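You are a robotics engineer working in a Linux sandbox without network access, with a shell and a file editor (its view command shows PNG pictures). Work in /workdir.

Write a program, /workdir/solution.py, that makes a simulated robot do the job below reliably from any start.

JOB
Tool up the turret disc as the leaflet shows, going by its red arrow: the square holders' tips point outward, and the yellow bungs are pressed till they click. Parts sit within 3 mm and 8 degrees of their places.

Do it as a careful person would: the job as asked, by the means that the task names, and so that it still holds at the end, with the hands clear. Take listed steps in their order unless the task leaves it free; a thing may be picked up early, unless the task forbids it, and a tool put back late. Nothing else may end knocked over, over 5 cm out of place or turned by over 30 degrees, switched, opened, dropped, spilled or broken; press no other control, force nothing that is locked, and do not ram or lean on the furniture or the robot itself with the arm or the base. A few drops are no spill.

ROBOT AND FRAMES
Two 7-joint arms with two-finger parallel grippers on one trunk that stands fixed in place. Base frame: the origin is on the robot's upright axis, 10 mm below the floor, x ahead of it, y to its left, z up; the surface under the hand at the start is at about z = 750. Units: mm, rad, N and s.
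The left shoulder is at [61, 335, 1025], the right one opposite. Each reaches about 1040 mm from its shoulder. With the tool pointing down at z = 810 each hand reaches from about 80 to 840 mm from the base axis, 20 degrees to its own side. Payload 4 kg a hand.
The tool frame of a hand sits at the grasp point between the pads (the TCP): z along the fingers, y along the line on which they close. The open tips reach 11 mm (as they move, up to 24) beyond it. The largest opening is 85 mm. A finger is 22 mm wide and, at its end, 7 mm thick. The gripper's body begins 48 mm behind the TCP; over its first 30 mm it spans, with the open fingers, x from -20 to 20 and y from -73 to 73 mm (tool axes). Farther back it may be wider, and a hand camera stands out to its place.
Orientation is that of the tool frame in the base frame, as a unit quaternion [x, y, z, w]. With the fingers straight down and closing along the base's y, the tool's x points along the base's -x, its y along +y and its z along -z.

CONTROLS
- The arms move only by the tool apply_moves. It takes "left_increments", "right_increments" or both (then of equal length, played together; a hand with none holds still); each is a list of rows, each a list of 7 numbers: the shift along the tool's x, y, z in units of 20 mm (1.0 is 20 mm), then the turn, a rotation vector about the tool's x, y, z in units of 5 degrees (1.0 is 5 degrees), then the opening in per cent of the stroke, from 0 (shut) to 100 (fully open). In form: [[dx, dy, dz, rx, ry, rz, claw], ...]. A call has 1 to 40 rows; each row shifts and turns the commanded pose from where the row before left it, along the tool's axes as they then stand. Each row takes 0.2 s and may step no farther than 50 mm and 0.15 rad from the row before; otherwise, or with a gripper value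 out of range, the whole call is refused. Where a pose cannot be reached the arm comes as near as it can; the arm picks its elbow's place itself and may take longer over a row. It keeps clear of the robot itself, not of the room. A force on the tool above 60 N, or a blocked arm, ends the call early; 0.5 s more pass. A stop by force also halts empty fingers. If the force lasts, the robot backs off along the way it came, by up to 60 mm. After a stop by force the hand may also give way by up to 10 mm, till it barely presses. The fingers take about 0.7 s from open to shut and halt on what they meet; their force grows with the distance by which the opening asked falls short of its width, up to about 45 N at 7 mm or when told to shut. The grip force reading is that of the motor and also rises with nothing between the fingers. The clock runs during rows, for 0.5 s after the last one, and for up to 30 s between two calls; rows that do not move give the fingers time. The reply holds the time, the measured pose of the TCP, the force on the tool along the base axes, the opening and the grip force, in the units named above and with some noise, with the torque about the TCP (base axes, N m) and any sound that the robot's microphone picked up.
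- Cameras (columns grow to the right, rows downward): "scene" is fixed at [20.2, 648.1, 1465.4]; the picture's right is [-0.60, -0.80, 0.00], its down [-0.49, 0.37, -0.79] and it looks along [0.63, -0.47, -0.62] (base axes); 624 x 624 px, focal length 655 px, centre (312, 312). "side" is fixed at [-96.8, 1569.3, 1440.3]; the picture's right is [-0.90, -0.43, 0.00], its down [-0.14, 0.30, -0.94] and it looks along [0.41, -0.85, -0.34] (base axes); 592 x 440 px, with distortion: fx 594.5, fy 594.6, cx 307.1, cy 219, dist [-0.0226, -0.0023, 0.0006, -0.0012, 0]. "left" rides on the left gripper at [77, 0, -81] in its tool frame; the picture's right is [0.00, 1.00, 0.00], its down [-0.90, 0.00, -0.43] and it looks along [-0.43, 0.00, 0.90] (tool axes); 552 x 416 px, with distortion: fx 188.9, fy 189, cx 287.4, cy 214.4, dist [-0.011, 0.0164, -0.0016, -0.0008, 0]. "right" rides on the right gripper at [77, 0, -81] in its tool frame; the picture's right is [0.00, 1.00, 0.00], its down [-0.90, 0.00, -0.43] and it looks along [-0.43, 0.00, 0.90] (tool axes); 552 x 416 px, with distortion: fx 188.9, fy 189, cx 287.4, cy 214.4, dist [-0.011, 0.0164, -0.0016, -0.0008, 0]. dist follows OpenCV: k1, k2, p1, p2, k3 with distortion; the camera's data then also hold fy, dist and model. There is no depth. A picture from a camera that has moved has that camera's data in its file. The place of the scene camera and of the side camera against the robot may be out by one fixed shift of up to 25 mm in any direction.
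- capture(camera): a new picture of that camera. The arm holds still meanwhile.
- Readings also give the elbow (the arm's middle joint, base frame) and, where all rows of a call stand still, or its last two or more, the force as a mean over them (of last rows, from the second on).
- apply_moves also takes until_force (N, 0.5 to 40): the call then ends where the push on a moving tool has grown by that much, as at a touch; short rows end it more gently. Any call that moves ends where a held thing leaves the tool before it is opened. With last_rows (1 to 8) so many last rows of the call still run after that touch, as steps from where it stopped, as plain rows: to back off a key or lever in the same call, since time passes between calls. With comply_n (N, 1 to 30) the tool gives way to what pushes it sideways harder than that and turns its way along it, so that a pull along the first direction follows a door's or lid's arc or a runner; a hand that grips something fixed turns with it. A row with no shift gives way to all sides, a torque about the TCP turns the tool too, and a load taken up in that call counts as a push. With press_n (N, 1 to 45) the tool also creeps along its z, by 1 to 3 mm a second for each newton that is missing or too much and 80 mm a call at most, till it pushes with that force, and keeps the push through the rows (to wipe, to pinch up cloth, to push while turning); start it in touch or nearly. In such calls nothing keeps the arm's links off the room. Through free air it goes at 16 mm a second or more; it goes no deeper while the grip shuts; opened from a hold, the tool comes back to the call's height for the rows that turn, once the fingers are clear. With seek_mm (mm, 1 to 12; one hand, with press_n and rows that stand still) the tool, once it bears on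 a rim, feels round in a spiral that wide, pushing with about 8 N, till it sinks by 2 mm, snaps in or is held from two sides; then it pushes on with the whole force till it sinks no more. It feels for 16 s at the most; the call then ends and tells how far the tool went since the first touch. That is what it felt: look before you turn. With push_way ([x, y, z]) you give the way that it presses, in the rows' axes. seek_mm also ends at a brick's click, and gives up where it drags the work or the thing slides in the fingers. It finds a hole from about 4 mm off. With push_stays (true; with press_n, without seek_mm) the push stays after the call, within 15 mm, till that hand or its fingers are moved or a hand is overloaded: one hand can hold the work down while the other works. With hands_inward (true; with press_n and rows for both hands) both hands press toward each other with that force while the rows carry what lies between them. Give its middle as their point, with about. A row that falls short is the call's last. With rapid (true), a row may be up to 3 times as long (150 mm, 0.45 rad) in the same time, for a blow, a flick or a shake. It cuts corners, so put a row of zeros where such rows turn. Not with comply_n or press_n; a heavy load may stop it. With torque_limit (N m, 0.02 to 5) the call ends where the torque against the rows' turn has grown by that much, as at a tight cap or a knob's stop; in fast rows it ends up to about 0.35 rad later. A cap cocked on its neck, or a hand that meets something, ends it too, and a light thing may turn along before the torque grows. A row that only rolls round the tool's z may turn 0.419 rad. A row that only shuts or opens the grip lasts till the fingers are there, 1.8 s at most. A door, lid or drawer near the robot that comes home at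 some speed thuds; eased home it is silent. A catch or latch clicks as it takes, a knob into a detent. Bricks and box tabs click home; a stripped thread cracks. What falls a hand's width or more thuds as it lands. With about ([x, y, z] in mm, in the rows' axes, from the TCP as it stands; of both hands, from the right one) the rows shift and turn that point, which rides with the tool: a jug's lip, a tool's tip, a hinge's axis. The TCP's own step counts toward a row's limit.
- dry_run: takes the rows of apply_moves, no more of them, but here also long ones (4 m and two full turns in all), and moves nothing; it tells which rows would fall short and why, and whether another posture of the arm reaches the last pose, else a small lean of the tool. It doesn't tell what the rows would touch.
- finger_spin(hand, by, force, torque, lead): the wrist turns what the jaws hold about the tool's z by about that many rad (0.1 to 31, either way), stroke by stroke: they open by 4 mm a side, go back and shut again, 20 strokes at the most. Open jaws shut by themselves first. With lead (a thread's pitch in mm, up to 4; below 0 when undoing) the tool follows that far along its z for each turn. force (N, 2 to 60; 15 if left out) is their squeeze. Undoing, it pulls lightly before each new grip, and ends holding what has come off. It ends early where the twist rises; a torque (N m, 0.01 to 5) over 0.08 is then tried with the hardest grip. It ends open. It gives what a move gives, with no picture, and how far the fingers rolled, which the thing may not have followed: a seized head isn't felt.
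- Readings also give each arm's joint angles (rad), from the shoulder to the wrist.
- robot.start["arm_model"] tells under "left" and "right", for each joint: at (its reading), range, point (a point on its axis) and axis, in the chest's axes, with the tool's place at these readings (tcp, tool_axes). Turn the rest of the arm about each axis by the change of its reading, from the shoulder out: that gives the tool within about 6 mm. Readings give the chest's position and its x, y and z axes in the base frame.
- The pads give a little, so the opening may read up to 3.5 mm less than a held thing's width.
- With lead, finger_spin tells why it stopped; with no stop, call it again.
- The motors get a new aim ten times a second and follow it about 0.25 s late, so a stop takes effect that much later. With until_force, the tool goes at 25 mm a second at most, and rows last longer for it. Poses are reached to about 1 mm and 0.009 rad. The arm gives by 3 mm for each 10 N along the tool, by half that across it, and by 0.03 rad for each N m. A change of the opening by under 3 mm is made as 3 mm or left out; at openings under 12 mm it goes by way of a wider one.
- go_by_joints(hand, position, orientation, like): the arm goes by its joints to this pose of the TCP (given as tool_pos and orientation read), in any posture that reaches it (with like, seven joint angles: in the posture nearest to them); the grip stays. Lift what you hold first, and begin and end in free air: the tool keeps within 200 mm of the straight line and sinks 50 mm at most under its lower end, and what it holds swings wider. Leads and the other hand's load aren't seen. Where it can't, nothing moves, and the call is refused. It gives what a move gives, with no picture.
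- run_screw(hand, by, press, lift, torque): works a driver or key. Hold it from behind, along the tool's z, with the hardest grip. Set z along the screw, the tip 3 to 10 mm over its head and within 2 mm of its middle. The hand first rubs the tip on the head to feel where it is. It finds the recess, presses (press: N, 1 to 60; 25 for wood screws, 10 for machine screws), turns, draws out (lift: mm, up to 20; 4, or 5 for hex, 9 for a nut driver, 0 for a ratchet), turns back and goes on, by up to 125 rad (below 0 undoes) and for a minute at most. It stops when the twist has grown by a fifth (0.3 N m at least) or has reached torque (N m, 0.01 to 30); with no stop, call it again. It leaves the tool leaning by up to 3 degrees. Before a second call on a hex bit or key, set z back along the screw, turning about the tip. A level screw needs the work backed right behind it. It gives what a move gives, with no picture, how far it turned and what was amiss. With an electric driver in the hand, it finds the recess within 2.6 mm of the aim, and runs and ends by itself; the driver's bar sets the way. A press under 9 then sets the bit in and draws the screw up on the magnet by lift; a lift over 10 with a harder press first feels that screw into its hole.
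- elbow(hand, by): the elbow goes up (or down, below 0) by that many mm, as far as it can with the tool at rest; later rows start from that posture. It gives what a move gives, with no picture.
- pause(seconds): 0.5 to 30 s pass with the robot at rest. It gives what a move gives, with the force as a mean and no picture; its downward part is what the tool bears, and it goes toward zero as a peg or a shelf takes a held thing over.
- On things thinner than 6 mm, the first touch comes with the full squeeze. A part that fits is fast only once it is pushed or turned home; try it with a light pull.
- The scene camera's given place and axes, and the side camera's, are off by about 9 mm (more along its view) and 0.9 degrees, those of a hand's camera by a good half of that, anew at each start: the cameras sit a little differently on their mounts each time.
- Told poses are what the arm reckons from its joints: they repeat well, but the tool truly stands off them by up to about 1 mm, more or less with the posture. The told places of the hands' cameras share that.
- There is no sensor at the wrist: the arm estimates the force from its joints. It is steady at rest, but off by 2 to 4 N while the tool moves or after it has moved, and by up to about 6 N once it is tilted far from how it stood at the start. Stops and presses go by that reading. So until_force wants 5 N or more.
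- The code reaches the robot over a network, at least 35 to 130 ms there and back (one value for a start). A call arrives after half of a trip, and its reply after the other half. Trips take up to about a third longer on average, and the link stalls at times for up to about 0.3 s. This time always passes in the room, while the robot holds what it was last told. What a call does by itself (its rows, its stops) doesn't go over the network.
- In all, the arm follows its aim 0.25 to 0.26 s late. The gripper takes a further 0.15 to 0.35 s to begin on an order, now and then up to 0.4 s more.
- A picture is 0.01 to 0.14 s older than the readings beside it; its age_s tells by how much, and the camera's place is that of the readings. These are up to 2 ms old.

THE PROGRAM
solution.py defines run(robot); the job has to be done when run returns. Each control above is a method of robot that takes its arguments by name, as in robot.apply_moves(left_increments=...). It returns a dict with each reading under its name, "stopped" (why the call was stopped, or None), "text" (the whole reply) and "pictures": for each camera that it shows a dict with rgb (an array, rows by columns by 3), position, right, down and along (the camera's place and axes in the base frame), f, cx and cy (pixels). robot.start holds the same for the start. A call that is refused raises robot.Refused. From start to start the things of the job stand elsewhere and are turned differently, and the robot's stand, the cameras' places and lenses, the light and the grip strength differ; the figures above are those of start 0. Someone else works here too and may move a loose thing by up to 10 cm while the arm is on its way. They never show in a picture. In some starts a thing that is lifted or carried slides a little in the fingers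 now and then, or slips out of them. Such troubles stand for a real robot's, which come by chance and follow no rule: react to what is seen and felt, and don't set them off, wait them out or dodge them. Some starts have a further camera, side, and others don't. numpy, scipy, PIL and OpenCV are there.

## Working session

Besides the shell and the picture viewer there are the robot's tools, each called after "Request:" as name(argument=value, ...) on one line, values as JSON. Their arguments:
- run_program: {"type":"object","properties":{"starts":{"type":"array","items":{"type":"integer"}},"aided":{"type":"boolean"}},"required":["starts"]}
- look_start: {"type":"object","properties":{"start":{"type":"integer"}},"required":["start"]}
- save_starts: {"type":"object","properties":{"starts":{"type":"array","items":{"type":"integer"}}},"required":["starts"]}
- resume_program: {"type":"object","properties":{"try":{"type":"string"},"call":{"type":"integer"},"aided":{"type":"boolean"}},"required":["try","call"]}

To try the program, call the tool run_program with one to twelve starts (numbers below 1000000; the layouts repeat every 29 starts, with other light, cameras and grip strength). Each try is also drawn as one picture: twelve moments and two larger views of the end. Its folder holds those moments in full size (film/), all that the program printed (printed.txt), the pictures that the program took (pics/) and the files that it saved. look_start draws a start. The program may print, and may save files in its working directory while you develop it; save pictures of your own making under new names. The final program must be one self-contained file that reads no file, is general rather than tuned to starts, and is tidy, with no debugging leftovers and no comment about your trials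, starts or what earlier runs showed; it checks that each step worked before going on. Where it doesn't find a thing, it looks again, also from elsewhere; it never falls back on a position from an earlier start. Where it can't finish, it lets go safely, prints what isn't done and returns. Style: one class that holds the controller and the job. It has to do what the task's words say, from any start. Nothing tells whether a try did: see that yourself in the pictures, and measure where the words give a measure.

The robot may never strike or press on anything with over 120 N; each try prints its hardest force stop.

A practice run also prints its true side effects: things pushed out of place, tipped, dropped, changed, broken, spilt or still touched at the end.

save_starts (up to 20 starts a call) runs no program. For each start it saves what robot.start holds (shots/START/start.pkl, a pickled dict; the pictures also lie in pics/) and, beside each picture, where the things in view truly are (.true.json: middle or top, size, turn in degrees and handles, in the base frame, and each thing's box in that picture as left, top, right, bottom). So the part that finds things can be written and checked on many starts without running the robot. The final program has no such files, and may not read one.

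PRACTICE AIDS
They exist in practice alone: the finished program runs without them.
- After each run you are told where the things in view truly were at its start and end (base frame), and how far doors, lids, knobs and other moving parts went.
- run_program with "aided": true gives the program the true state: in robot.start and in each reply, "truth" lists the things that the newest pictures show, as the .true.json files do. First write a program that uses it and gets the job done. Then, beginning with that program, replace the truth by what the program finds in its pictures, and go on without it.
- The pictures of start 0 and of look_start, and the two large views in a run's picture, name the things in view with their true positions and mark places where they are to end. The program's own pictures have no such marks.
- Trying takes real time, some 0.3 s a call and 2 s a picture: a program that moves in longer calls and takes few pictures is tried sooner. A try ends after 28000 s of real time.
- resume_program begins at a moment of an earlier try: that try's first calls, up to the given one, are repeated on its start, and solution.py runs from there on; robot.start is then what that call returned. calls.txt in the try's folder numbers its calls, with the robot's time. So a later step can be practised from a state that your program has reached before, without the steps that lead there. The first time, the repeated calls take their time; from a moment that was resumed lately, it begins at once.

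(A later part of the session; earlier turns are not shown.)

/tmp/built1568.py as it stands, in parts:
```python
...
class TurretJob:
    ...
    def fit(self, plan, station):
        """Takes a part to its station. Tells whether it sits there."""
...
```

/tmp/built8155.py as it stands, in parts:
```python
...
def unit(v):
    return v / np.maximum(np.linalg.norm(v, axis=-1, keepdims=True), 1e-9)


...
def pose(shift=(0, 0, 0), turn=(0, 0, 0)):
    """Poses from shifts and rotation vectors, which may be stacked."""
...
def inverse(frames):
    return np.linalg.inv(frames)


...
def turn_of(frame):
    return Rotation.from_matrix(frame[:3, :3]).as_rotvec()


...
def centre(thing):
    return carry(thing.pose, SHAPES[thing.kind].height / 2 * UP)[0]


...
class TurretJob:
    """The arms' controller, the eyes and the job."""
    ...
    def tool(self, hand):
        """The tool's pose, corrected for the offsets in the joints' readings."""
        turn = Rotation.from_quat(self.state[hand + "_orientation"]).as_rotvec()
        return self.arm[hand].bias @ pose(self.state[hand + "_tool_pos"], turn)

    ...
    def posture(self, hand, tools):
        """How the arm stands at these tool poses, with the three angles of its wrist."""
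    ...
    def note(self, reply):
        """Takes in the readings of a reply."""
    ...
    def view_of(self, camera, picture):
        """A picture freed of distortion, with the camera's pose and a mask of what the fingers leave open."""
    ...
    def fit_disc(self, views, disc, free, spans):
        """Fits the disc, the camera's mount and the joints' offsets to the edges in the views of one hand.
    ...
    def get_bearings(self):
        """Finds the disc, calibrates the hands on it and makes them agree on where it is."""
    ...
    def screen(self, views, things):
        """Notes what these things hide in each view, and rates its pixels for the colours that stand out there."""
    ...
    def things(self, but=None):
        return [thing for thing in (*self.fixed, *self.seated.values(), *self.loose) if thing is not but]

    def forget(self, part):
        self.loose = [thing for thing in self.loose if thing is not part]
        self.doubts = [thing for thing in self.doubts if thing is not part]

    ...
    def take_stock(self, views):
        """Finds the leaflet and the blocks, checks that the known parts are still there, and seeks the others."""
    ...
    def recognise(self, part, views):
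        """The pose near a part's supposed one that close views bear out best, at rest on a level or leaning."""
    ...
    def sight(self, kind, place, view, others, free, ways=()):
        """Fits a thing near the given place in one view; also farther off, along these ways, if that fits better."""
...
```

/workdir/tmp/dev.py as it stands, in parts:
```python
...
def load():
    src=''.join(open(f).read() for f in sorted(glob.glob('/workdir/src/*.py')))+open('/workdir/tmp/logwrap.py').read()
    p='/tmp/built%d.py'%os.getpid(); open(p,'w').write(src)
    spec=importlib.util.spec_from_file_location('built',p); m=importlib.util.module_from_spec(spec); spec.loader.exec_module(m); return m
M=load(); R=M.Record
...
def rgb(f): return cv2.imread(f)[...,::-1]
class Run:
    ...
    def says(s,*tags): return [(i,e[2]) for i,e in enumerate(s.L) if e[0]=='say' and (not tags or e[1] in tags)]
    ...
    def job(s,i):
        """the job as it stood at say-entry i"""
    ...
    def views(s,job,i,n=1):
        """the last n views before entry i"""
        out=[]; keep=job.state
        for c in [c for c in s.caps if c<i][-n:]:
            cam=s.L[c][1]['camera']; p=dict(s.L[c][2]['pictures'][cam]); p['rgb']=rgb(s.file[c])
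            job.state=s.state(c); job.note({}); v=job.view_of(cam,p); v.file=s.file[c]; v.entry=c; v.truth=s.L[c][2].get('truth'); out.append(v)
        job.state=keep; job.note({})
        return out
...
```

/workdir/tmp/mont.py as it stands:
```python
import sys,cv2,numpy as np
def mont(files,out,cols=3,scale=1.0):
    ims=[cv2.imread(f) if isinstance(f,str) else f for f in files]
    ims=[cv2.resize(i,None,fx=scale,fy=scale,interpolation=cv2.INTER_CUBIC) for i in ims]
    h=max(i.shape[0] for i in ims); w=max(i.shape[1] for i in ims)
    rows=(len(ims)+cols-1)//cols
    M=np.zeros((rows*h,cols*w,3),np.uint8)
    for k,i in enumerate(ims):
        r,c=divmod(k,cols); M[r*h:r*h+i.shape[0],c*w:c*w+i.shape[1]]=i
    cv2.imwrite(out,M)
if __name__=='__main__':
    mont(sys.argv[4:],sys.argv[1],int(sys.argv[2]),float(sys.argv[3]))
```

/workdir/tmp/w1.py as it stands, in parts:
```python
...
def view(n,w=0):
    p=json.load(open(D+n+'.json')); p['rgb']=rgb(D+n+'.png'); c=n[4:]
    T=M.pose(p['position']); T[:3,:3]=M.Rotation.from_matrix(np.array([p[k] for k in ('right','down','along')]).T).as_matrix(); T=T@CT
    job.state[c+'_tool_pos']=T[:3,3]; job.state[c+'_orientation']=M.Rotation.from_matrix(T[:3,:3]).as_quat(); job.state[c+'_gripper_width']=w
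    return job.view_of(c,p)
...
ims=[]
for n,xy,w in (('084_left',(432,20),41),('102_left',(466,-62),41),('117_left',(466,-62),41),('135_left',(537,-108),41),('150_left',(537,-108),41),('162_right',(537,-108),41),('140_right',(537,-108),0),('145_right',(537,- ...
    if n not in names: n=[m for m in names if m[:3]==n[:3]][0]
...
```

View /workdir/tmp/a.png

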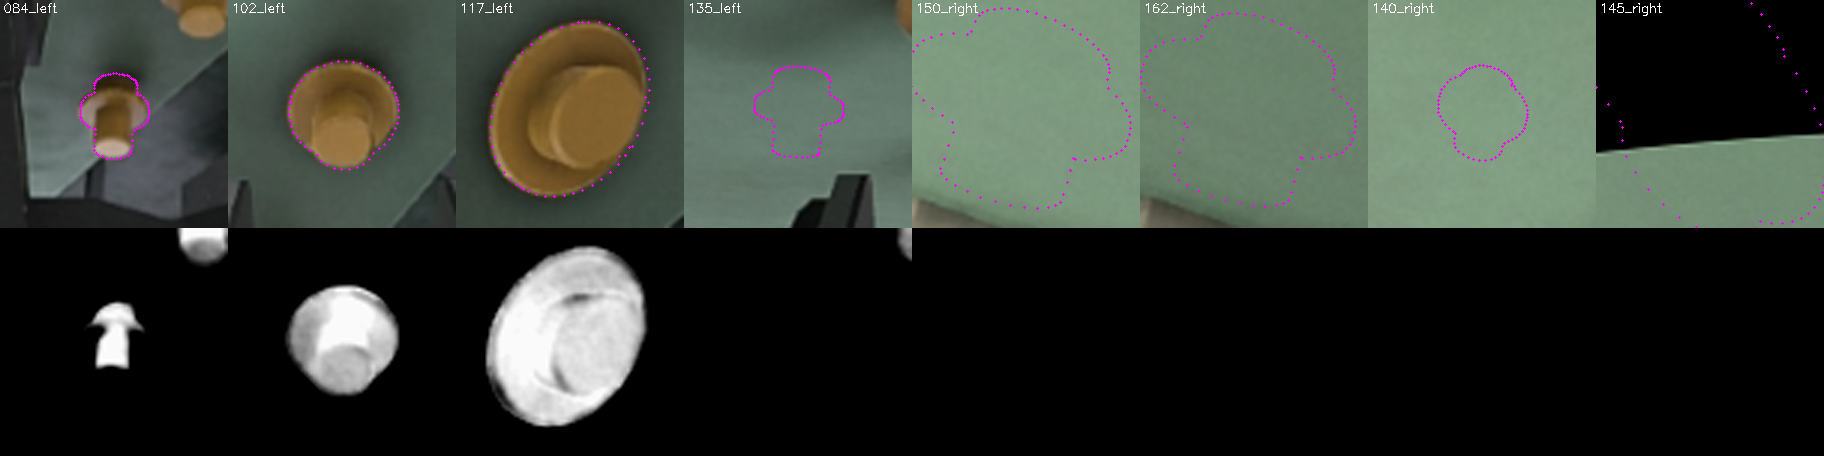

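```bash
cd /workdir/tmp && python - <<'E'
s=open('w1.py').read()
a=s.index("for n,xy,w in"); b=s.index("\n",a)
s=s[:a]+"for n,xy,w in [(n,(466,-62),w) for n,w in (('102',41),('106',0),('110',0),('135',41),('150',41),('162',41),('171',0),('183',41))]:"+s[b:]
open('w1.py','w').write(s)
E
python w1.py | tail -8; sed -n 56,150p ../runs/028_start312/calls.txt | awk '{printf "%s %s %s; ", $1,$2,substr($4,1,3)}'; sed -n '/def layer/,$p' ../src/40_things.py | grep -v '#D$' | tail -n +12
```

```text
102_left 0.6018639851244938 0.7368421052631579 [0.88 0.36] [466.28 -60.68 801.94] [-0.09  0.09 -0.99]
106_right 0.8520710059171598 0.7719298245614035 [0.51 0.57] [503.63 -61.97 865.92] [ 0.57 -0.   -0.82]
110_right 0.8511211257216742 0.8421052631578947 [-0.13 -0.07] [430.13 -76.62 866.04] [-0.51 -0.21 -0.83]
135_left 0.6359963159963603 0.6625 [0.21 0.39] [455.83 -61.78 804.7 ] [ 0.7   0.09 -0.71]
150_right 0.648485056733591 0.686046511627907 [-0.23  0.06] [464.62 -71.6  804.35] [ 0.07  0.7  -0.71]
162_right 0.6738213480241573 0.6235294117647059 [-0.25  0.19] [465.76 -73.16 803.95] [ 0.09  0.7  -0.71]
171_right 0.8445018685574821 0.7733333333333333 [0.06 0.35] [423.32 -60.84 858.29] [ 0.57  0.   -0.82]
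183_left 0.7558591853416395 0.8524590163934426 [0.76 0.44] [463.17 -58.55 802.65] [ 0.1  -0.08 -0.99]
56 117.4 cap; 57 119.8 app; 58 119.9 cap; 59 122.4 app; 60 122.5 cap; 61 125.1 app; 62 125.2 cap; 63 148.2 app; 64 148.3 cap; 65 150.8 app; 66 152.8 app; 67 154.2 app; 68 158.6 app; 69 158.7 cap; 70 160.3 app; 71 163.0 app; 72 165.2 app; 73 167.4 app; 74 169.6 app; 75 171.8 app; 76 174.2 app; 77 174.3 cap; 78 177.4 app; 79 177.5 cap; 80 183.4 app; 81 191.7 app; 82 191.7 cap; 83 195.9 app; 84 196.0 cap; 85 200.4 app; 86 200.5 cap; 87 204.7 app; 88 204.8 cap; 89 212.5 app; 90 217.1 app; 91 217.2 cap; 92 219.9 app; 93 222.1 app; 94 223.5 app; 95 228.5 app; 96 228.6 cap; 97 230.2 app; 98 232.9 app; 99 235.1 app; 100 237.3 app; 101 239.4 app; 102 241.9 app; 103 244.3 app; 104 244.3 cap; 105 253.3 app; 106 254.3 app; 107 254.4 cap; 108 263.2 app; 109 264.6 app; 110 272.7 app; 111 272.8 cap; 112 277.0 app; 113 277.1 cap; 114 285.8 app; 115 285.9 cap; 116 289.5 app; 117 289.6 cap; 118 295.8 app; 119 295.9 cap; 120 304.8 app; 121 308.4 app; 122 308.4 cap; 123 311.8 app; 124 311.9 cap; 125 315.9 app; 126 316.0 cap; 127 321.0 app; 128 321.1 cap; 129 326.8 app; 130 326.9 cap; 131 329.5 app; 132 331.4 app; 133 333.4 app; 134 335.8 app; 135 344.7 app; 136 349.8 app; 137 349.9 cap; 138 354.7 app; 139 354.9 cap; 140 363.6 app; 141 364.6 app; 142 365.8 elb; 143 365.9 cap; 144 369.5 app; 145 369.6 cap; 146 376.7 app; 147 381.9 app; 148 382.0 cap; 149 384.5 app; 150 386.4 app; 
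    def seeds(self, kind, views, rests, spots):
        """The best first guesses at a thing, given likely spots for each way in which it can rest."""
        form, guesses = SHAPES[kind], []
        for rest, places in zip(rests, spots):
            spins = circle(1 if form.round and abs(rest[2, 2]) > 0.99 else 24) / (2 if kind in BLOCKS else 1)
            if len(places):
                tries = pose(places[:, None], np.outer(spins, UP)) @ rest
                scores = self.rate(kind, tries.reshape(-1, 4, 4), views, 4 + form.size / 80)[0].reshape(len(places), -1)
                guesses += [(scores[k, j], tries[k, j]) for k in range(len(places))
                            for j in np.argsort(-scores[k])[:4 if kind in SQUARES else 1]]
        return [guess for _, guess in sorted(guesses, key=lambda guess: -guess[0])[:24]]

    def rated(self, kind, poses, views, steps, ways=(0, 1, 5)):
        """Things at the best poses near these guesses, each with its score."""
        if not len(poses):
            return []
        poses = self.climb(kind, np.array(poses), views, steps, ways)
        scores = self.rate(kind, poses, views)[0] * np.where(poses[:, 2, 2] > 0.9, 1, 0.85)
        if kind in SEATS:
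            scores *= self.likelihood(kind, poses) * (1 if len(ways) == 3 else 0.8)
        return [Record(kind=kind, pose=place, score=score, sure=kind not in SEATS, level=len(ways) == 3)
                for place, score in zip(poses, scores)]

    def candidates(self, kinds, views, cells):
        """Likely parts of these kinds on the chosen cells of the bench's grid, best first."""
        raised_floor = np.column_stack([self.grid[cells][:, :2], self.ground(self.grid[cells])])

        @cache
        def layer(on_top, lift):
            return self.layer(views, (raised_floor if on_top else self.grid[cells]) + lift * UP)[0]

        def spots(form, rest):
            blur, places = max(np.ptp(form.pieces[0].rings[..., 0]) / 3, 5) / CELL, []
            for on_top, floor in enumerate((self.grid[cells], raised_floor)):
                blobs = np.zeros(cells.shape)
                blobs[cells] = layer(on_top, 6 * round(carry(rest, form.core)[0, 2] / 6))[:, form.pieces[0].colour]
                blobs = ndimage.gaussian_filter(blobs, blur) - ndimage.gaussian_filter(blobs, 2.5 * blur)
                peaks = (blobs * (blobs == ndimage.maximum_filter(blobs, 3)))[cells]
                peaks *= floor[:, 2] > self.bench + 2 * on_top - 1
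                places += [floor[k] for k in np.argsort(-peaks)[:30 - 15 * on_top] if peaks[k] > 0.02]
            return np.array(places)

        found = []
        for kind in kinds:
            form, feet = SHAPES[kind], self.holes(kind)
            level = self.seeds(kind, views, form.rests, [spots(form, rest) for rest in form.rests])
            level += [foot @ pose(turn=spin * UP) for foot in feet[self.on_grid(cells, feet[:, :3, 3])]
                      for spin in circle(1 if form.round else 12)]
            leaning = self.seeds(kind, views, form.leans, [spots(form, lean) for lean in form.leans])
            found += self.rated(kind, level, views, (3, 2, 2, 1.2, 1, 0.6))
            found += self.rated(kind, level[:12] + leaning, views, FREE_CLIMB, range(6))
        return sorted(found, key=lambda thing: -thing.score)

    def find_leaflet(self, views):
        spots = lattice(np.arange(-280, -150, 12), np.arange(-240, 241, 60), [-DISC_HEIGHT], [0], [0],
                        np.arange(-0.5, 0.51, 0.07))
        tries = self.disc @ pose(spots[:, :3], spots[:, 3:])
        tries = tries[np.argsort(-self.rate("leaflet", tries, views, 9)[0])[:20]]
        return max(self.rated("leaflet", tries, views, LONG_CLIMB), key=lambda thing: thing.score)

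    def find_blocks(self, views, known):
        """The blocks that together explain the views best."""
        shades, seen = self.layer(views, self.grid[self.top])
        taken = np.zeros(self.top.shape, bool)
        taken[self.top] = seen & (shades[:, 0] < 0.3)
        patches, count = ndimage.label(ndimage.distance_transform_edt(taken) * CELL > 12)
        groups = [self.grid[::2, ::3][patches[::2, ::3] == patch + 1] for patch in range(count)]
        found = []
        for kind in BLOCKS:
            seeds = [seed for spots in groups
                     for seed in self.seeds(kind, views, SHAPES[kind].rests, [spots] * 3)[:2 + len(spots) // 5]]
            found += [thing for thing in self.rated(kind, seeds, views, LONG_CLIMB)
                      if not any(self.overlap(thing, other) for other in known)]
        found.sort(key=lambda thing: -thing.score)
        choices = [self.choose(found, [kind] * 4, 0.2) + [None] for kind in BLOCKS]
        sets = [[thing for thing in things if thing] for things in product(*choices)]
        for things in sorted(sets, key=lambda things: -sum(thing.score * SHAPES[thing.kind].size for thing in things)):
            if not any(self.overlap(one, other) for one, other in combinations(things, 2)):
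                return things

    def holes(self, kind):
        """The feet of parts of this kind that would stand in a hole of the blocks or of the disc."""
        taker, mouth, foot = SEATS[kind]
        feet = [self.seat(kind, station) for station in range(1, 9)
                if ["station", *(other for other, number in self.seated if number == station)][-1] == taker]
        for thing in self.fixed:
            if thing.kind in BLOCKS and (kind in TOOLS) == (thing.kind == "drill block") and thing.pose[2, 2] > 0.9:
                height = max(SHAPES[thing.kind].height - mouth + foot, 5)
                feet += [thing.pose @ pose((offset, 0, height)) for offset in BLOCKS[thing.kind]]
        return np.reshape(feet, (-1, 4, 4))

    def clearance(self, kind, poses, things):
        """How far a part at each pose is from the bench and from these things; below zero if it is sunk in one."""
        form = SHAPES[kind]
        sparse = np.vstack([form.core, form.corners[::1 + form.round], form.skin[::len(form.skin) // 120]])
        points = carry(poses, sparse)
        gaps = points[..., 2].min(axis=1) - self.bench
        for thing in things:
            other = SHAPES[thing.kind]
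            near = distance(poses, thing.pose) < form.size + 0.7 * other.size + 50
            local = carry(inverse(thing.pose), points[near])
            for piece in other.pieces:
                gaps[near] = np.minimum(gaps[near], (local @ piece.normals.T - piece.offsets).max(axis=2).min(axis=1))
        return gaps

    def likelihood(self, kind, poses):
        """From 0 to 1, how well a part could rest at each pose, neither afloat nor sunk into something."""
        gaps = self.clearance(kind, poses, self.known())
        in_hole = (distance(poses[:, None], self.holes(kind)) < 8).any(axis=1) & (poses[:, 2, 2] > 0.95)
        twins = np.reshape([centre(thing) for thing in self.known() if thing.kind == kind], (-1, 3))
        taken = np.linalg.norm(carry(poses, SHAPES[kind].height / 2 * UP[None]) - twins, axis=2) < 14
        return np.where(in_hole, 1, ramp(gaps, -9, -3) * ramp(gaps, 12, 3)) * ~taken.any(axis=1)

    @staticmethod
    def overlap(one, other):
        """Whether two things would take up the same room."""
        for first, second in ((one, other), (other, one)):
            points = carry(inverse(second.pose) @ first.pose, SHAPES[first.kind].skin[::7])
            gaps = [(points @ piece.normals.T - piece.offsets).max(axis=1) for piece in SHAPES[second.kind].pieces]
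            if np.mean(np.min(gaps, axis=0) < 3) > 0.08:
                return True
        return False

    def choose(self, found, wanted, least, known=()):
        """The best candidates that leave each other room, up to the wanted number of each kind."""
        chosen = []
        for thing in found:
            if (thing.score > least and sum(other.kind == thing.kind for other in chosen) < wanted.count(thing.kind)
                    and not any(self.overlap(thing, other) for other in (*chosen, *known))):
                chosen.append(thing)
        return chosen

    def map_bench(self, views):
        """Lays a grid over the bench and marks the cells that lie on it."""
        self.chart, size = self.disc @ pose((-480, -700, -DISC_HEIGHT)), (176, 280)
        self.grid = carry(self.chart, CELL * lattice(*map(range, size), [0])).reshape(*size, 3)
        green = self.layer(views, self.grid.reshape(-1, 3))[0][:, 0].reshape(size) > 0.5
        hull = cv2.convexHull(cv2.findNonZero(np.uint8(ndimage.binary_opening(green, iterations=4))))
        self.top = ndimage.binary_erosion(cv2.fillConvexPoly(np.zeros(size, np.uint8), hull, 1))
```

View /workdir/tmp/a.png

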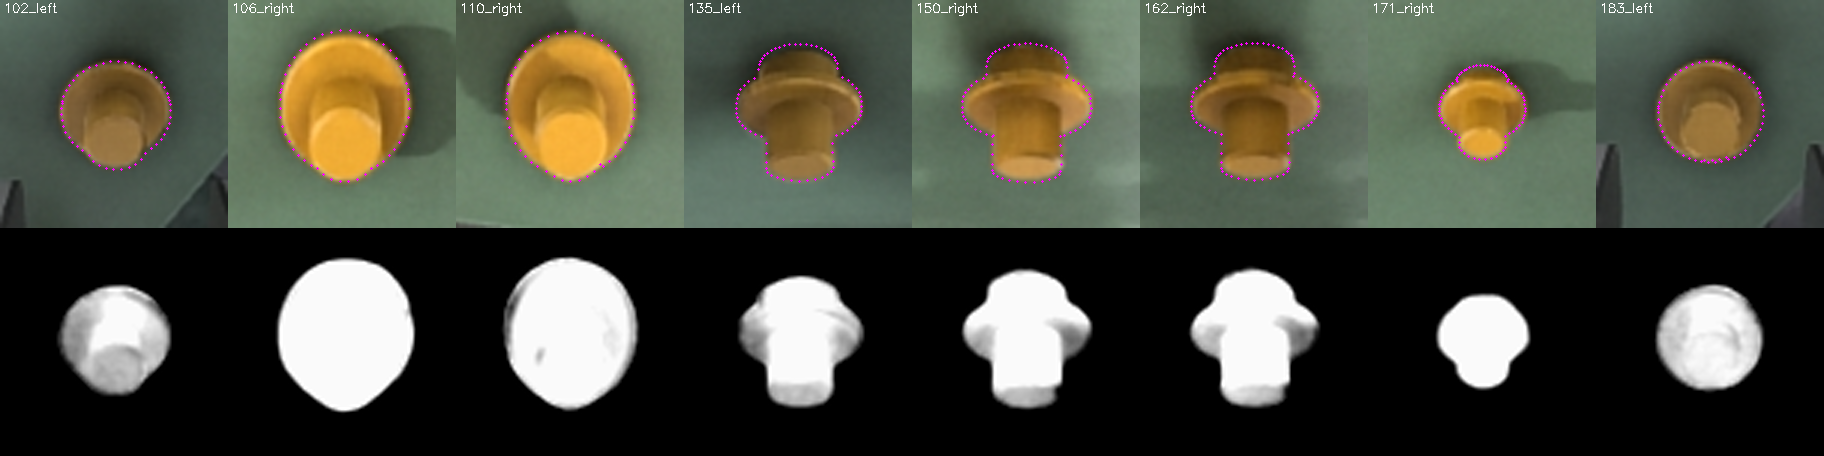

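```bash
cd /workdir && grep -v '#D$' src/50_room.py | sed -n '1,/def map_heights/p' | head -60; grep -v '#D$' src/50_room.py | sed -n '/def nearest_hand/,$p'
```

```text
    # -------------------------------------------------------------- moving among the things

    def things(self, but=None):
        return [thing for thing in (*self.fixed, *self.seated.values(), *self.loose) if thing is not but]

    def forget(self, part):
        self.loose = [thing for thing in self.loose if thing is not part]
        self.doubts = [thing for thing in self.doubts if thing is not part]

    def known(self):
        return [thing for thing in self.things() if thing.sure]

    def missing(self):
        """The kinds of the parts whose places are not certain."""
        return list((Counter(kind for kind, _ in STEPS) - Counter(thing.kind for thing in self.known())).elements())

    @staticmethod
    def relief_cells(points):
        cells = np.clip((points[..., :2] + (0, 1200)) / 2 + 0.5, 0, (699, 1199)).astype(int)
        return cells[..., 0], cells[..., 1]

    def map_heights(self, but=None):
    def nearest_hand(self, point):
        return min(self.hands, key=lambda hand: np.linalg.norm(point - self.arm[hand].shoulder))

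    def look_from(self, hand, goal):
        """A list with the view from this pose, or from as far above it as is safe; empty if it is out of reach."""
        for _ in range(2):
            goal = self.lifted(hand, goal, goal[2, 3] + self.shortfall(goal[None], 0)[0])
        if not self.reachable(hand, goal, 0.04) or goal[2, 2] > -0.5:
            return []
        self.travel(hand, goal, 0)
        return [self.look(hand)]

    def survey(self, pitch=0.0):
        """Leads the cameras along the whole bench and lists what is on it. pitch leans them to one side."""
        stops = [(165 - 225 * (k % 2), y * (1 + abs(pitch) / 2), 150 + 15 * (k % 2))
                 for k, y in enumerate(range(-450, 451, 75), pitch < 0)]
        views, self.stale = [], True
        for spot in sorted(carry(self.disc, np.array(stops)), key=lambda spot: self.nearest_hand(spot) == self.parked):
            hand = self.nearest_hand(spot)
            out = self.outward(hand, spot)
            lean = np.interp(out @ (spot - self.arm[hand].shoulder), (330, 600), (0, 0.35))
            views += (self.look_from(hand, self.hold(hand, spot, lean * out + pitch * np.cross(UP, out) - UP, 0.0))
                      or self.look_from(hand, self.hold(hand, spot + 60 * out, -UP, 0.0)))
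        self.take_stock(views)

    def take_stock(self, views):
        """Finds the leaflet and the blocks, checks that the known parts are still there, and seeks the others."""
        first, seated = not self.fixed, list(self.seated.values())
        self.fixed = [Record(kind="disc", pose=self.disc, sure=True)]
        self.screen(views, self.fixed + seated)
        self.map_bench(views)
        self.fixed.append(self.find_leaflet(views))
        self.screen(views, self.fixed + seated)
        self.fixed += self.find_blocks(views, self.fixed)
        self.screen(views, self.fixed + seated)
        self.loose = [part for part in self.loose if part.sure and self.stayed(part, views)]
        self.screen(views, self.known())
        wanted = self.missing()
        found = self.candidates(sorted(set(wanted)), views, self.top)
        chosen = self.choose(found, wanted, 0.15)
        for part in chosen:
            part.sure = first and part.level and part.pose[2, 2] > 0.99 and part.score > 0.33
        self.loose, self.doubts = self.loose + chosen, self.choose(found, 3 * [*set(wanted)], 0.1, chosen)
        self.stale = False
        self.map_heights()

    def stayed(self, part, views):
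        """Whether the views show a part where it was."""
        moved = self.climb(part.kind, part.pose[None], views, (3, 2, 2))
        (here, there), (seen, _) = self.rate(part.kind, np.array([part.pose, *moved]), views)
        return seen < 0.3 or here > max(0.2, 0.75 * there)

    def close_views(self, hand, part):
        """Tool poses from which the camera sees a part closely, openly and from different sides."""
        self.map_heights(but=part)
        around = self.relief[0]
        self.map_heights()
        points = carry(part.pose, SHAPES[part.kind].skin[::len(SHAPES[part.kind].skin) // 8])
        spin, pitch, off, far = lattice(circle(16), np.arange(-0.9, 0.95, 0.3), (-0.15, 0.25), (165, 205, 255)).T
        tools = (pose(points.mean(axis=0)) @ facing(spin, pitch)
                 @ pose(np.column_stack([far * np.sin(off), 0 * far, -far * np.cos(off)]) - CAMERA))
        tools = tools[self.reachable(hand, tools)]
        tools = tools[self.shortfall(tools, 0) < 0]
        sights = carry(tools, CAMERA[None]) - points
        rays = points + np.multiply.outer(np.linspace(0.04, 0.7, 23), sights)
        clear = (rays[..., 2] > around[self.relief_cells(rays)]).all(axis=0).mean(axis=1)
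        merits = (0.25 + clear) / np.linalg.norm(sights.mean(axis=1), axis=1)
        sights, chosen = unit(sights.mean(axis=1)), []
        novelty = np.arccos(sights[:, 2]).clip(0, 0.7)
        while len(chosen) < min(4, len(tools)):
            chosen.append(np.argmax(merits * novelty))
            novelty = np.arccos((sights @ sights[chosen].T).max(axis=1).clip(0.55, 1))
        return sorted(tools[chosen], key=lambda tool: self.posture(hand, tool).twist)

    def look_closely(self, part):
        hand = self.nearest_hand(centre(part))
        return [view for tool in self.close_views(hand, part) for view in self.look_from(hand, tool)]

    def inspect(self, part):
        """Looks at a doubtful part closely from all sides. Keeps it, with its exact pose, only if it is there."""
        self.forget(part)
        self.loose.append(part)
        views = self.look_closely(part)
        self.forget(part)
        best = self.recognise(part, views) if views else None
        if best and best.rank > 0.74:
            best.sure = True
            self.loose.append(best)

    def recognise(self, part, views):
        """The pose near a part's supposed one that close views bear out best, at rest on a level or leaning."""
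        kind, form = part.kind, SHAPES[part.kind]

        def judged(place, level):
            fit = self.refine(kind, place, views, np.array([3, 3, 1, 0, 0, 0.2] if level else [3, 3, 3, 0.2, 0.2, 0.2]))
            fit.merit = (fit.score + fit.match * ramp(fit.seen, 0, 1.5)) * self.likelihood(kind, fit.pose[None])[0]
            fit.level, fit.rank = level, fit.merit + 0.12 * level
            return fit

        near = np.linalg.norm((self.grid - carry(part.pose, form.core))[..., :2], axis=2) < 25 + form.size / 2
        self.screen(views, self.known())
        guesses = []
        for guess in self.candidates([kind], views, near):
            like = [other for other in guesses if other.level == guess.level]
            if len(like) < 5 and all(distance(guess.pose, other.pose) > 6 for other in like):
                guesses.append(guess)
        best = max((judged(guess.pose, guess.level) for guess in (part, *guesses)), key=lambda fit: fit.rank)
        middle, axis = centre(best), UP if best.level else best.pose[:3, 1]
        mix_ups = [pose(middle, np.pi * axis) @ pose(-middle) @ best.pose]
        if not form.round:
            mix_ups += list(best.pose @ pose(turn=np.outer(circle(4)[1:], UP)))
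        mix_ups = self.climb(kind, np.array(mix_ups), views, (3, 2, 1))
        best = max(best, *(judged(place, best.level) for place in mix_ups), key=lambda fit: fit.rank)
        if form.round and abs(best.pose[2, 2]) < 0.9999:
            best.pose = best.pose @ pose(turn=np.arctan2(best.pose[2, 1], best.pose[2, 0]) * UP)
        return best
```

```bash
cd /workdir/tmp && python - <<'E'
s=open('w1.py').read()
s=s[:s.index("ims=[]")]
open('w0.py','w').write(s)
E
cat > w2.py <<'E'
from w0 import *
job.robot=types.SimpleNamespace()
vs=[view(n) for n in names if 51<=int(n[:3])<=81]
job.fixed=[]; job.loose=[]; job.doubts=[]; job.top=None; job.seated={}
job.take_stock(vs)
for t in job.fixed[1:]+job.loose: print(t.kind,M.centre(t),'%.2f'%t.score,t.sure,t.level,'%.2f'%t.pose[2,2])
pickle.dump(vars(job)|{'robot':None},open('w2.pkl','wb'))
b=min((t for t in job.loose if t.kind=='bung'),key=lambda t:np.linalg.norm(t.pose[:2,3]-(466,-62)))
job.forget(b)
for a,z in ((106,113),(140,147),(153,160),(171,180)):
    vs=[view(n) for n in names if a<=int(n[:3])<=z]
    b=job.recognise(b,vs); print(a,M.centre(b),b.pose[2,2],b.rank,b.level,b.score,b.match)
E
python w2.py | tail -26
```

```text
['006_left', '009_left', '012_left', '014_left', '017_left', '019_left', '022_left', '025_left', '032_right', '035_right', '037_right', '040_right', '042_right', '045_right', '048_right', '051_right', '053_right', '056_right', '060_left', '062_left']
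left [-2.41  3.54  0.16] [-0.18 -0.05  0.12] [584.42 277.87 795.73] [  -0.     -0.   -167.04] 1232 0.3118151447358599
right [-0.53 -4.3   3.07] [-0.02  0.2   0.13] [583.83 277.25 795.37] [  -0.     -0.   -166.99] 1230 0.2062893695800665
survey t=148 c-1 views=13 fixed=5 loose=14 wanted=14
leaflet [764.28 333.34 861.47] 0.53 True True 1.00
drill block [621.6   23.5  745.47] 0.77 True True 1.00
short block [434.63 500.76 749.47] 0.85 True True 1.00
long block [614.7  589.51 749.47] 0.84 True True 1.00
bung [432.77  19.91 743.97] 0.82 True True 1.00
round holder [622.86 519.99 768.5 ] 0.81 True True 1.00
sleeve [694.94 218.13 747.55] 0.81 True True 1.00
drill [609.66  77.26 785.47] 0.79 True True 1.00
red holder [350.91 457.19 758.47] 0.79 True True 1.00
bung [466.79 -60.76 743.97] 0.79 True True 1.00
bung [ 536.34 -107.54  743.97] 0.79 True True 1.00
sleeve [419.21 254.98 747.55] 0.77 True True 1.00
round holder [536.44 522.28 760.5 ] 0.74 True True 1.00
countersink [425.24 139.25 767.47] 0.74 True True 1.00
sleeve [812.05  95.09 747.55] 0.73 True True 1.00
blue holder [384.15 365.78 758.47] 0.71 True True 1.00
reamer [635.49 -31.36 785.47] 0.66 True True 1.00
round holder [480.28 710.2  760.5 ] 0.66 True True 1.00
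106 [466.27 -61.87 744.29] 1.0 1.517716689161852 True 0.757220821393257 0.640495867768595
140 [466.11 -61.55 744.46] 1.0 1.5365022002908026 True 0.7851296512711948 0.6313725490196078
153 [466.1  -61.87 744.29] 1.0000000000000004 1.672309181195109 True 0.8073699099400483 0.7449392712550608
171 [465.87 -61.76 744.22] 1.0000000000000004 1.7045208640560046 True 0.9140227797648169 0.6704980842911877
```

```bash
cd /workdir/tmp && cat > w3.py <<'E'
from dev import *
class Replay:
    def __init__(s,logged,plain):
        r=s.r=Run(logged); s.D='/workdir/runs/'+plain+'/pics/'
        s.job=job=M.TurretJob(types.SimpleNamespace(start=r.L[0][2],Refused=ValueError))
        i=r.says('sight')[0][0]; v0=r.views(job,i)[0]; s.CT=M.inverse(v0.told)@v0.tool
        s.names=[os.path.basename(f)[:-4] for f in sorted(glob.glob(s.D+'*.png')) if '000_' not in f]
    def view(s,n,w=0):
        job=s.job; n=[m for m in s.names if int(m[:3])==int(str(n)[:3])][0]
        p=json.load(open(s.D+n+'.json')); p['rgb']=rgb(s.D+n+'.png'); c=n[4:]
        T=M.pose(p['position']); T[:3,:3]=M.Rotation.from_matrix(np.array([p[k] for k in ('right','down','along')]).T).as_matrix(); T=T@s.CT
        now=job.posture(c,T); side=-1 if c=='left' else 1
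        job.note({c+'_tool_pos':T[:3,3],c+'_orientation':M.Rotation.from_matrix(T[:3,:3]).as_quat(),c+'_gripper_width':w,
          c+'_joint angles':np.array([side*np.arctan2(now.level[0],-now.level[1]),M.LEVEL-now.lift,0,np.arccos(M.unit(now.elbow-job.arm[c].shoulder)@now.forearm),-side*now.roll,now.bend,-side*now.twist])})
        return job.view_of(c,p)
    def between(s,a,z,w=0): return [s.view(n,w) for n in s.names if a<=int(n[:3])<=z]
    def bearings(s):
        job=s.job; it=iter(s.names)
        job.travel=lambda *a,**k:True; job.look=lambda h:s.view(next(it))
        job.get_bearings()
        for h in job.hands: print(h,job.mount[h][:3,3],np.degrees(M.turn_of(job.mount[h])),job.arm[h].offsets/0.0007,job.arm[h].anchor[:3,3],np.degrees(M.turn_of(job.arm[h].anchor)))
        print(job.disc[:3,3])
if __name__=='__main__':
    P=Replay('029_start312','028_start312'); P.bearings(); job=P.job
    job.take_stock(P.between(51,81))
    for t in job.fixed[1:]+job.loose: print(t.kind,M.centre(t),'%.2f'%t.score,t.sure,t.level,'%.2f'%t.pose[2,2])
    near=lambda k,xy:min((t for t in job.loose if t.kind==k),key=lambda t:np.linalg.norm(t.pose[:2,3]-xy))
    job.forget(near('bung',(537,-108)))
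    for b,n in ((near('bung',(466,-62)),102),(near('sleeve',(419,254)),267)):
        v=P.view(n,41); fit=job.sight(b.kind,b.pose,v,job.things(b),[.8,.8,0,0,0,0],(0,1)); print(n,fit.score,fit.match,(fit.pose-b.pose)[:2,3],v.tool[:3,3],v.tool[:3,2])
    b=near('bung',(466,-62)); job.forget(b)
    for a,z in ((106,113),(140,147),(153,160),(171,180)):
        b=job.recognise(b,P.between(a,z)); print(a,M.centre(b),b.pose[2,2],b.rank,b.level,b.score,b.match)
E
python w3.py | cut -c1-220
```

```text
Traceback (most recent call last):
  File "/workdir/tmp/w3.py", line 24, in <module>
    P=Replay('029_start312','028_start312'); P.bearings(); job=P.job
                                             ~~~~~~~~~~^^
  File "/workdir/tmp/w3.py", line 20, in bearings
    job.get_bearings()
    ~~~~~~~~~~~~~~~~^^
  File "/tmp/built8245.py", line 715, in get_bearings
    first, discs = self.find_disc(), {}
                   ~~~~~~~~~~~~~~^^
  File "/tmp/built8245.py", line 677, in find_disc
    guesses = [self.spot_disc(self.view_of(camera, picture), heights)
                              ~~~~~~~~~~~~^^^^^^^^^^^^^^^^^
  File "/tmp/built8245.py", line 520, in view_of
    height, width = picture["rgb"].shape[:2]
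                    ~~~~~~~^^^^^^^
KeyError: 'rgb'
```

```bash
cd /workdir/tmp && sed -i "s|        job=s.job; it=iter(s.names)|        job=s.job; it=iter(s.names)\n        job.robot.start['pictures']={c:dict(json.load(open(s.D+'000_%s.json'%c)),rgb=rgb(s.D+'000_%s.png'%c)) for c in job.robot.start['pictures']}|" w3.py && python w3.py | cut -c1-220
```

```text
cal t=0 c-1 hand=left n=7 offsets=-0.0 1.3 -1.3 5.3 0.1 -4.4 0.0 count=1254 miss=0.24
cal t=0 c-1 hand=right n=7 offsets=-0.0 0.1 -1.3 0.2 -0.5 2.2 -0.0 count=1262 miss=0.21
left [-2.21  3.91  0.74] [-0.04 -0.09  0.1 ] [-0.    1.92 -1.9   7.58  0.07 -6.24  0.01] [ 0.21 -1.25  1.25] [0.   0.   0.11]
right [-1.04 -3.48  2.47] [0.09 0.32 0.11] [-0.    0.13 -1.84  0.22 -0.77  3.12 -0.  ] [-0.2   1.25 -1.25] [ 0.    0.   -0.11]
[582.52 277.14 794.64]
survey t=0 c-1 views=13 fixed=5 loose=14 wanted=14
leaflet [761.83 332.26 859.64] 0.54 True True 1.00
drill block [620.19  24.13 743.64] 0.76 True True 1.00
short block [433.05 498.34 747.64] 0.82 True True 1.00
long block [613.26 588.35 747.64] 0.84 True True 1.00
bung [430.17  19.64 742.14] 0.83 True True 1.00
round holder [621.42 518.82 766.66] 0.82 True True 1.00
sleeve [693.4  217.67 745.71] 0.81 True True 1.00
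drill [608.05  76.83 783.64] 0.81 True True 1.00
bung [ 535.03 -107.27  742.14] 0.80 True True 1.00
bung [464.23 -60.86 742.14] 0.79 True True 1.00
sleeve [417.37 254.66 745.71] 0.77 True True 1.00
red holder [349.15 455.74 756.64] 0.77 True True 1.00
sleeve [810.27  94.46 745.71] 0.74 True True 1.00
round holder [534.3  520.7  758.66] 0.74 True True 1.00
countersink [422.97 140.32 765.64] 0.72 True True 1.00
blue holder [382.69 364.35 756.64] 0.69 True True 1.00
reamer [633.98 -30.42 783.64] 0.66 True True 1.00
round holder [478.92 708.94 758.66] 0.64 True True 1.00
102 0.5994726355956722 0.7457627118644068 [0.86 0.  ] [465.06 -60.51 801.07] [-0.09  0.09 -0.99]
267 0.0 0.0 [0. 0.] [417.34 255.34 808.59] [-0.  0. -1.]
106 [465.07 -61.17 741.13] -1.0 1.605307519365562 True 0.7618226708807132 0.7234848484848485
140 [465.07 -61.05 743.98] 1.0000000000000002 1.5906902268304206 True 0.7789906220873377 0.691699604743083
153 [464.74 -61.06 744.34] 1.0000000000000007 1.722779667355101 True 0.805208817152672 0.7975708502024291
171 [464.69 -61.   744.39] 1.0000000000000004 1.7640429800937372 True 0.9171199031706603 0.7269230769230769
```

```bash
cd /workdir/tmp && cat > w4.py <<'E'
from w3 import *
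P=Replay('029_start312','028_start312'); P.bearings(); job=P.job
job.take_stock(P.between(51,81))
near=lambda k,xy:min((t for t in job.loose if t.kind==k),key=lambda t:np.linalg.norm(t.pose[:2,3]-xy))
job.forget(near('bung',(537,-108))); b=near('bung',(466,-62))
for n in (84,90,99): job.screen([P.view(n,41)],job.things())
v=P.view(102,41)
for z in (-2,0,2):
    print('z',z)
    for x in (-3,-1.5,0,1.5,3):
        print(' '.join('%.2f'%job.sight('bung',M.pose((x+.8,y,z))@b.pose,v,job.things(b),[.8,.8,0,0,0,0],(0,1)).match for y in (-3,-1.5,0,1.5,3)))
E
python w4.py | grep -v wide | tail -18; cd ..; grep -h "^cal" runs/02[0-9]_*/notes.txt | sed 's/.*offsets=//; s/count.*//' | python -c "
import sys,numpy as np
A=np.loadtxt(sys.stdin); np.set_printoptions(precision=2,suppress=True); print(len(A),A.mean(0),A.std(0),np.abs(A).max(0))"; grep "^cal" runs/029_start312/notes.txt; grep -v '#D$' src/50_room.py | sed -n '/def map_heights/,/def nearest_hand/p'
```

```text
z -2
0.81 0.16 0.44 0.34 0.78
0.81 0.43 0.83 0.83 0.49
0.19 0.74 0.88 0.88 0.59
0.21 0.36 0.83 0.78 0.37
0.71 0.19 0.24 0.29 0.80
z 0
0.83 0.85 0.88 0.85 0.85
0.16 0.58 0.59 0.41 0.85
0.41 0.83 0.83 0.85 0.85
0.41 0.86 0.86 0.71 0.86
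0.26 0.57 0.54 0.44 0.83
z 2
0.88 0.81 0.75 0.76 0.78
0.76 0.36 0.76 0.76 0.78
0.59 0.73 0.64 0.37 0.75
0.63 0.81 0.86 0.47 0.85
0.53 0.71 0.75 0.36 0.78
87 [ 0.    0.38 -0.27  0.22  0.33  1.42  0.  ] [0.01 1.16 1.45 0.9  1.03 1.52 0.05] [ 0.1  3.1 10.   3.1  4.5  4.9  0.1]
cal t=45 c18 hand=left n=7 offsets=-0.0 -0.8 -0.4 1.4 0.2 0.1 0.0 count=1254 miss=0.28
cal t=86 c35 hand=right n=7 offsets=-0.0 -0.3 -3.0 1.0 1.6 1.9 0.0 count=1241 miss=0.20
    def map_heights(self, but=None):
        """Maps how high the things stand, once for each of the margins."""
        heights = np.full((700, 1200), self.bench, "f")
        points = np.concatenate([carry(thing.pose, SHAPES[thing.kind].skin) for thing in self.things(but)])
        np.maximum.at(heights, self.relief_cells(points), points[:, 2])
        heights = cv2.morphologyEx(heights, cv2.MORPH_CLOSE, np.ones((3, 3), np.uint8))
        self.relief = np.array([cv2.dilate(heights, cv2.getStructuringElement(cv2.MORPH_ELLIPSE, (gap + 1, gap + 1)))
                                for gap in MARGINS])

    def crowding(self, tools, opening, width, relief=None):
        """What it costs to lower the hand to these poses, for coming near to things."""
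        points, zones = hand_skin(opening, width)
        points, relief = carry(tools, points), self.relief if relief is None else relief
        xs, ys = self.relief_cells(points)
        return MARGIN_COSTS[sum((points[..., 2] > relief[level[zones], xs, ys] + 1.4).all(axis=-1)
                                for level in MARGIN_LEVELS)]

    def shortfall(self, tools, opening):
        """How much too low these poses are for the hand, and what it holds, to pass over all things."""
        if self.relief is None:
            return np.zeros(len(tools))
        points = carry(tools, hand_skin(round(opening))[0]) - 14 * UP
        if self.held:
            form = SHAPES[self.held.kind]
            load = carry(tools @ self.held.pose, form.skin[::5]) - max(SLIDE * form.height, 14) * UP
            points = np.concatenate([points, load], axis=1)
        unseen = 135 if self.stale else 75 * (len(self.missing()) > bool(self.held))
        floor = np.maximum(self.relief[-1][self.relief_cells(points)], self.bench + unseen)
        return np.max(floor - points[..., 2], axis=1)

    def park(self, hand):
        if self.parked != hand:
            spot = self.arm[hand].shoulder + 400 * bearing(0.7 if hand == "left" else -0.7) - 25 * UP
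            self.cross(hand, self.hold(hand, spot, -UP, 0.0))
            self.parked = hand

    def route(self, hand, goal, opening):
        """Poses that lead to the goal over all things, and no higher than they ask."""
        stride = 2 if self.held else 4
        tools = np.array([self.aim[hand], *self.sweep(hand, self.aim[hand], goal, stride)])
        apart = np.maximum(np.abs(np.subtract.outer(range(len(tools)), range(len(tools)))) - stride / 2, 0)
        for _ in range(2):
            heights = np.max(tools[:, 2, 3] + self.shortfall(tools, opening) - 10 * apart, axis=1)
            tools = np.array([self.lifted(hand, tool, height) for tool, height in zip(tools, heights)])
        up, down = ([self.lifted(hand, end, height) for height in np.arange(end[2, 3], top[2, 3] - 0.1, 10 * stride)]
                    for end, top in ((self.aim[hand], tools[0]), (goal, tools[-1])))
        corners = [*up, *tools[::stride], *down[::-1]]
        return [tool for here, there in zip(corners, corners[1:]) for tool in self.line(here, there, 44.0)]

    def cross(self, hand, goal, opening=None):
        """Takes the hand over all things to the goal. Tells whether it got there."""
        reply = self.drive(hand, self.route(hand, goal, max(opening or 0, self.width(hand))), opening)
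        if not reply["stopped"] and 5 < distance(goal, self.tool(hand)) < 30:
            self.slide(hand, goal)
        miss = distance(goal, self.tool(hand))
        self.tidy_arm(hand)
        return miss < 10

    def travel(self, hand, goal, opening=None):
        """Crosses to the goal with the other hand out of the way."""
        self.park(HANDS[hand == "left"])
        return self.cross(hand, goal, opening)

    def nearest_hand(self, point):
```

```bash
cd /workdir/tmp && cat > w5.py <<'E'
from w3 import *
P=Replay('029_start312','028_start312'); job=P.job; r=P.r
ref=r.job(r.says('sight')[0][0]); i=r.says('cal')[0][0]
for name,vs in (('028',P.between(9,25)),('029',r.views(job,i,7))):
    fit=job.fit_disc(vs,ref.disc,[10,10,10,.05]+[4]*3+[.01]*3+[0]*7,(8,6,4,3,2,2)); print(name,fit.disc[:3,3],fit.mount[:3,3],np.median(fit.gaps))
    f2=job.fit_disc(vs,ref.disc,[10,10,10,.05]+[4]*3+[.01]*3+[0.0007]*7,(8,6,4,3,2,2)); print(name,f2.disc[:3,3],f2.mount[:3,3],np.median(f2.gaps),f2.offsets*1000)
    for v in vs:
        w=R(**{**vars(v),'told':v.told@fit.mount}); f=job.fit_disc([w],fit.disc,[10,10,10,.05]+[0]*13,(4,3,2,2))
        print('  ',v.told[:3,3],(f.disc-fit.disc)[:3,3],len(f.gaps),'%.2f'%np.median(f.gaps))
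E
python w5.py; cat i1.py | cut -c1-240; cat s4.py | cut -c1-240
```

```text
028 [584.42 277.87 795.73] [-2.41  3.54  0.16] 0.3118151447358599
028 [582.82 277.33 793.3 ] [-2.23  3.79  0.83] 0.24814401523281593 [-0.    0.91 -1.17  6.02 -0.07 -5.02  0.01]
   [576.6 316.3 992.6] [-0.13  0.06  0.48] 181 0.31
   [618.3 216.5 985.6] [-0.01 -0.39  0.67] 183 0.29
   [576.6 146.4 996.7] [-0.02 -0.89  0.63] 191 0.23
   [675.3 266.1 976.4] [ 0.13 -0.14  0.43] 173 0.18
   [603.5 406.  997.7] [0.14 1.01 0.76] 195 0.25
   [630.4 326.6 985.9] [-0.06  0.25  0.3 ] 181 0.28
   [569.6 238.9 992.9] [0.14 0.13 0.42] 177 0.33
029 [584.47 277.86 796.27] [-2.44  3.95 -0.18] 0.27637300526040265
029 [583.84 277.77 796.51] [-2.43  4.25 -0.37] 0.27263572169290173 [-0.01 -0.59 -0.33  1.35  0.16 -0.09  0.01]
   [577.6 316.3 992.2] [0.07 0.   0.16] 181 0.33
   [619.1 217.4 985.7] [-0.05 -0.36  0.52] 184 0.21
   [577.1 146.  997.4] [-0.11 -0.56  0.38] 194 0.23
   [675.7 267.  976.1] [ 0.23 -0.07  0.55] 173 0.21
   [604.  404.9 996.9] [0.03 0.51 0.35] 188 0.23
   [630.8 326.3 986. ] [0.14 0.04 0.12] 169 0.31
   [570.3 238.2 993.1] [0.03 0.08 0.23] 174 0.23
# re-run recorded inspections
import os; os.environ['OMP_NUM_THREADS']=os.environ['OPENBLAS_NUM_THREADS']='1'
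from dev import *
from multiprocessing import Pool
cv2.setNumThreads(1)
def one(d):
    r=Run(d); out=[]; done=set()
    for n,(i,kw) in enumerate(r.says('inspect')):
        part=kw['part']; key=(part.kind,*(middle(part.kind,part.pose)/25).round())
        if not kw['views'] or key in done or (r.name=='017_start13' and n>34): continue
        done.add(key); job=r.job(i); vs=r.views(job,i,kw['views']); part.level=getattr(part,'level',True)
        tr=[t for v in vs for t in truths(v.truth) if t['centre'][2]>600 and all(np.linalg.norm(middle(x.kind,x.pose)-t['centre'])>6 for x in job.things() if x.sure)]
        t0=time.time(); th=job.recognise(part,vs); e,t=error(tr,th.kind,th.pose); e=np.linalg.norm(e); tilt=np.degrees(np.arccos(np.clip(th.pose[2,2],-1,1)))
        e0=np.linalg.norm(error(tr,th.kind,part.pose)[0])
        out.append(('T' if e<3.5 and abs(tilt-t.get('tilt',0))<10 else 'W' if e0<60 else 'F',th.kind,th.merit,'%s:%d %.2f+%.2f e=%.0f tilt %.0f/%s'%(r.name,n,th.score,th.match,e,tilt,t.get('tilt')),time.time()-t0))
    return out
if __name__=='__main__':
    ds=[d for a in sys.argv[1:] for d in sorted(glob.glob('/workdir/runs/'+a))]
    O=[o for x in Pool(2).map(one,ds,1) for o in x]; print('time',np.mean([o[4] for o in O]))
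    for k in sorted({o[1] for o in O}): print(k,'T',np.sort([o[2] for o in O if o[:2]==('T',k)]),'F',np.sort([o[2] for o in O if o[:2]==('F',k)])[-6:])
    for o in O:
        if o[0]=='W' or (o[0]=='T' and o[2]<0.85) or (o[0]=='F' and o[2]>0.65): print(o[0],o[1],'%.2f'%o[2],o[3])
from dev import *
rows=[]
for name in sys.argv[1:]:
  for d in sorted(glob.glob('/workdir/runs/'+name)):
    if not os.path.exists(d+'/log.pkl'): continue
    r=Run(d)
    for i,kw in r.says('inspect'):
        if not kw['loose'] or 'merit' not in kw: continue
        b=kw['loose'][0]
        tr=[t for c in [c for c in r.caps if c<i][-4:] for t in truths(r.L[c][2].get('truth'))]
        e,t=error(tr,b.kind,b.pose); good=np.linalg.norm(e)<6
        rows.append((b.merit,good,getattr(b,'level',None),b.kind,r.name,kw['tilt'],np.linalg.norm(e)))
print(len(rows))
for row in sorted(rows,key=lambda r:r[0]):
    if (row[1] and row[0]<0.95) or (not row[1] and row[0]>0.5 and row[5]<179): print('%.2f %s level=%s %s %s tilt %.0f err %.0f'%row)
```

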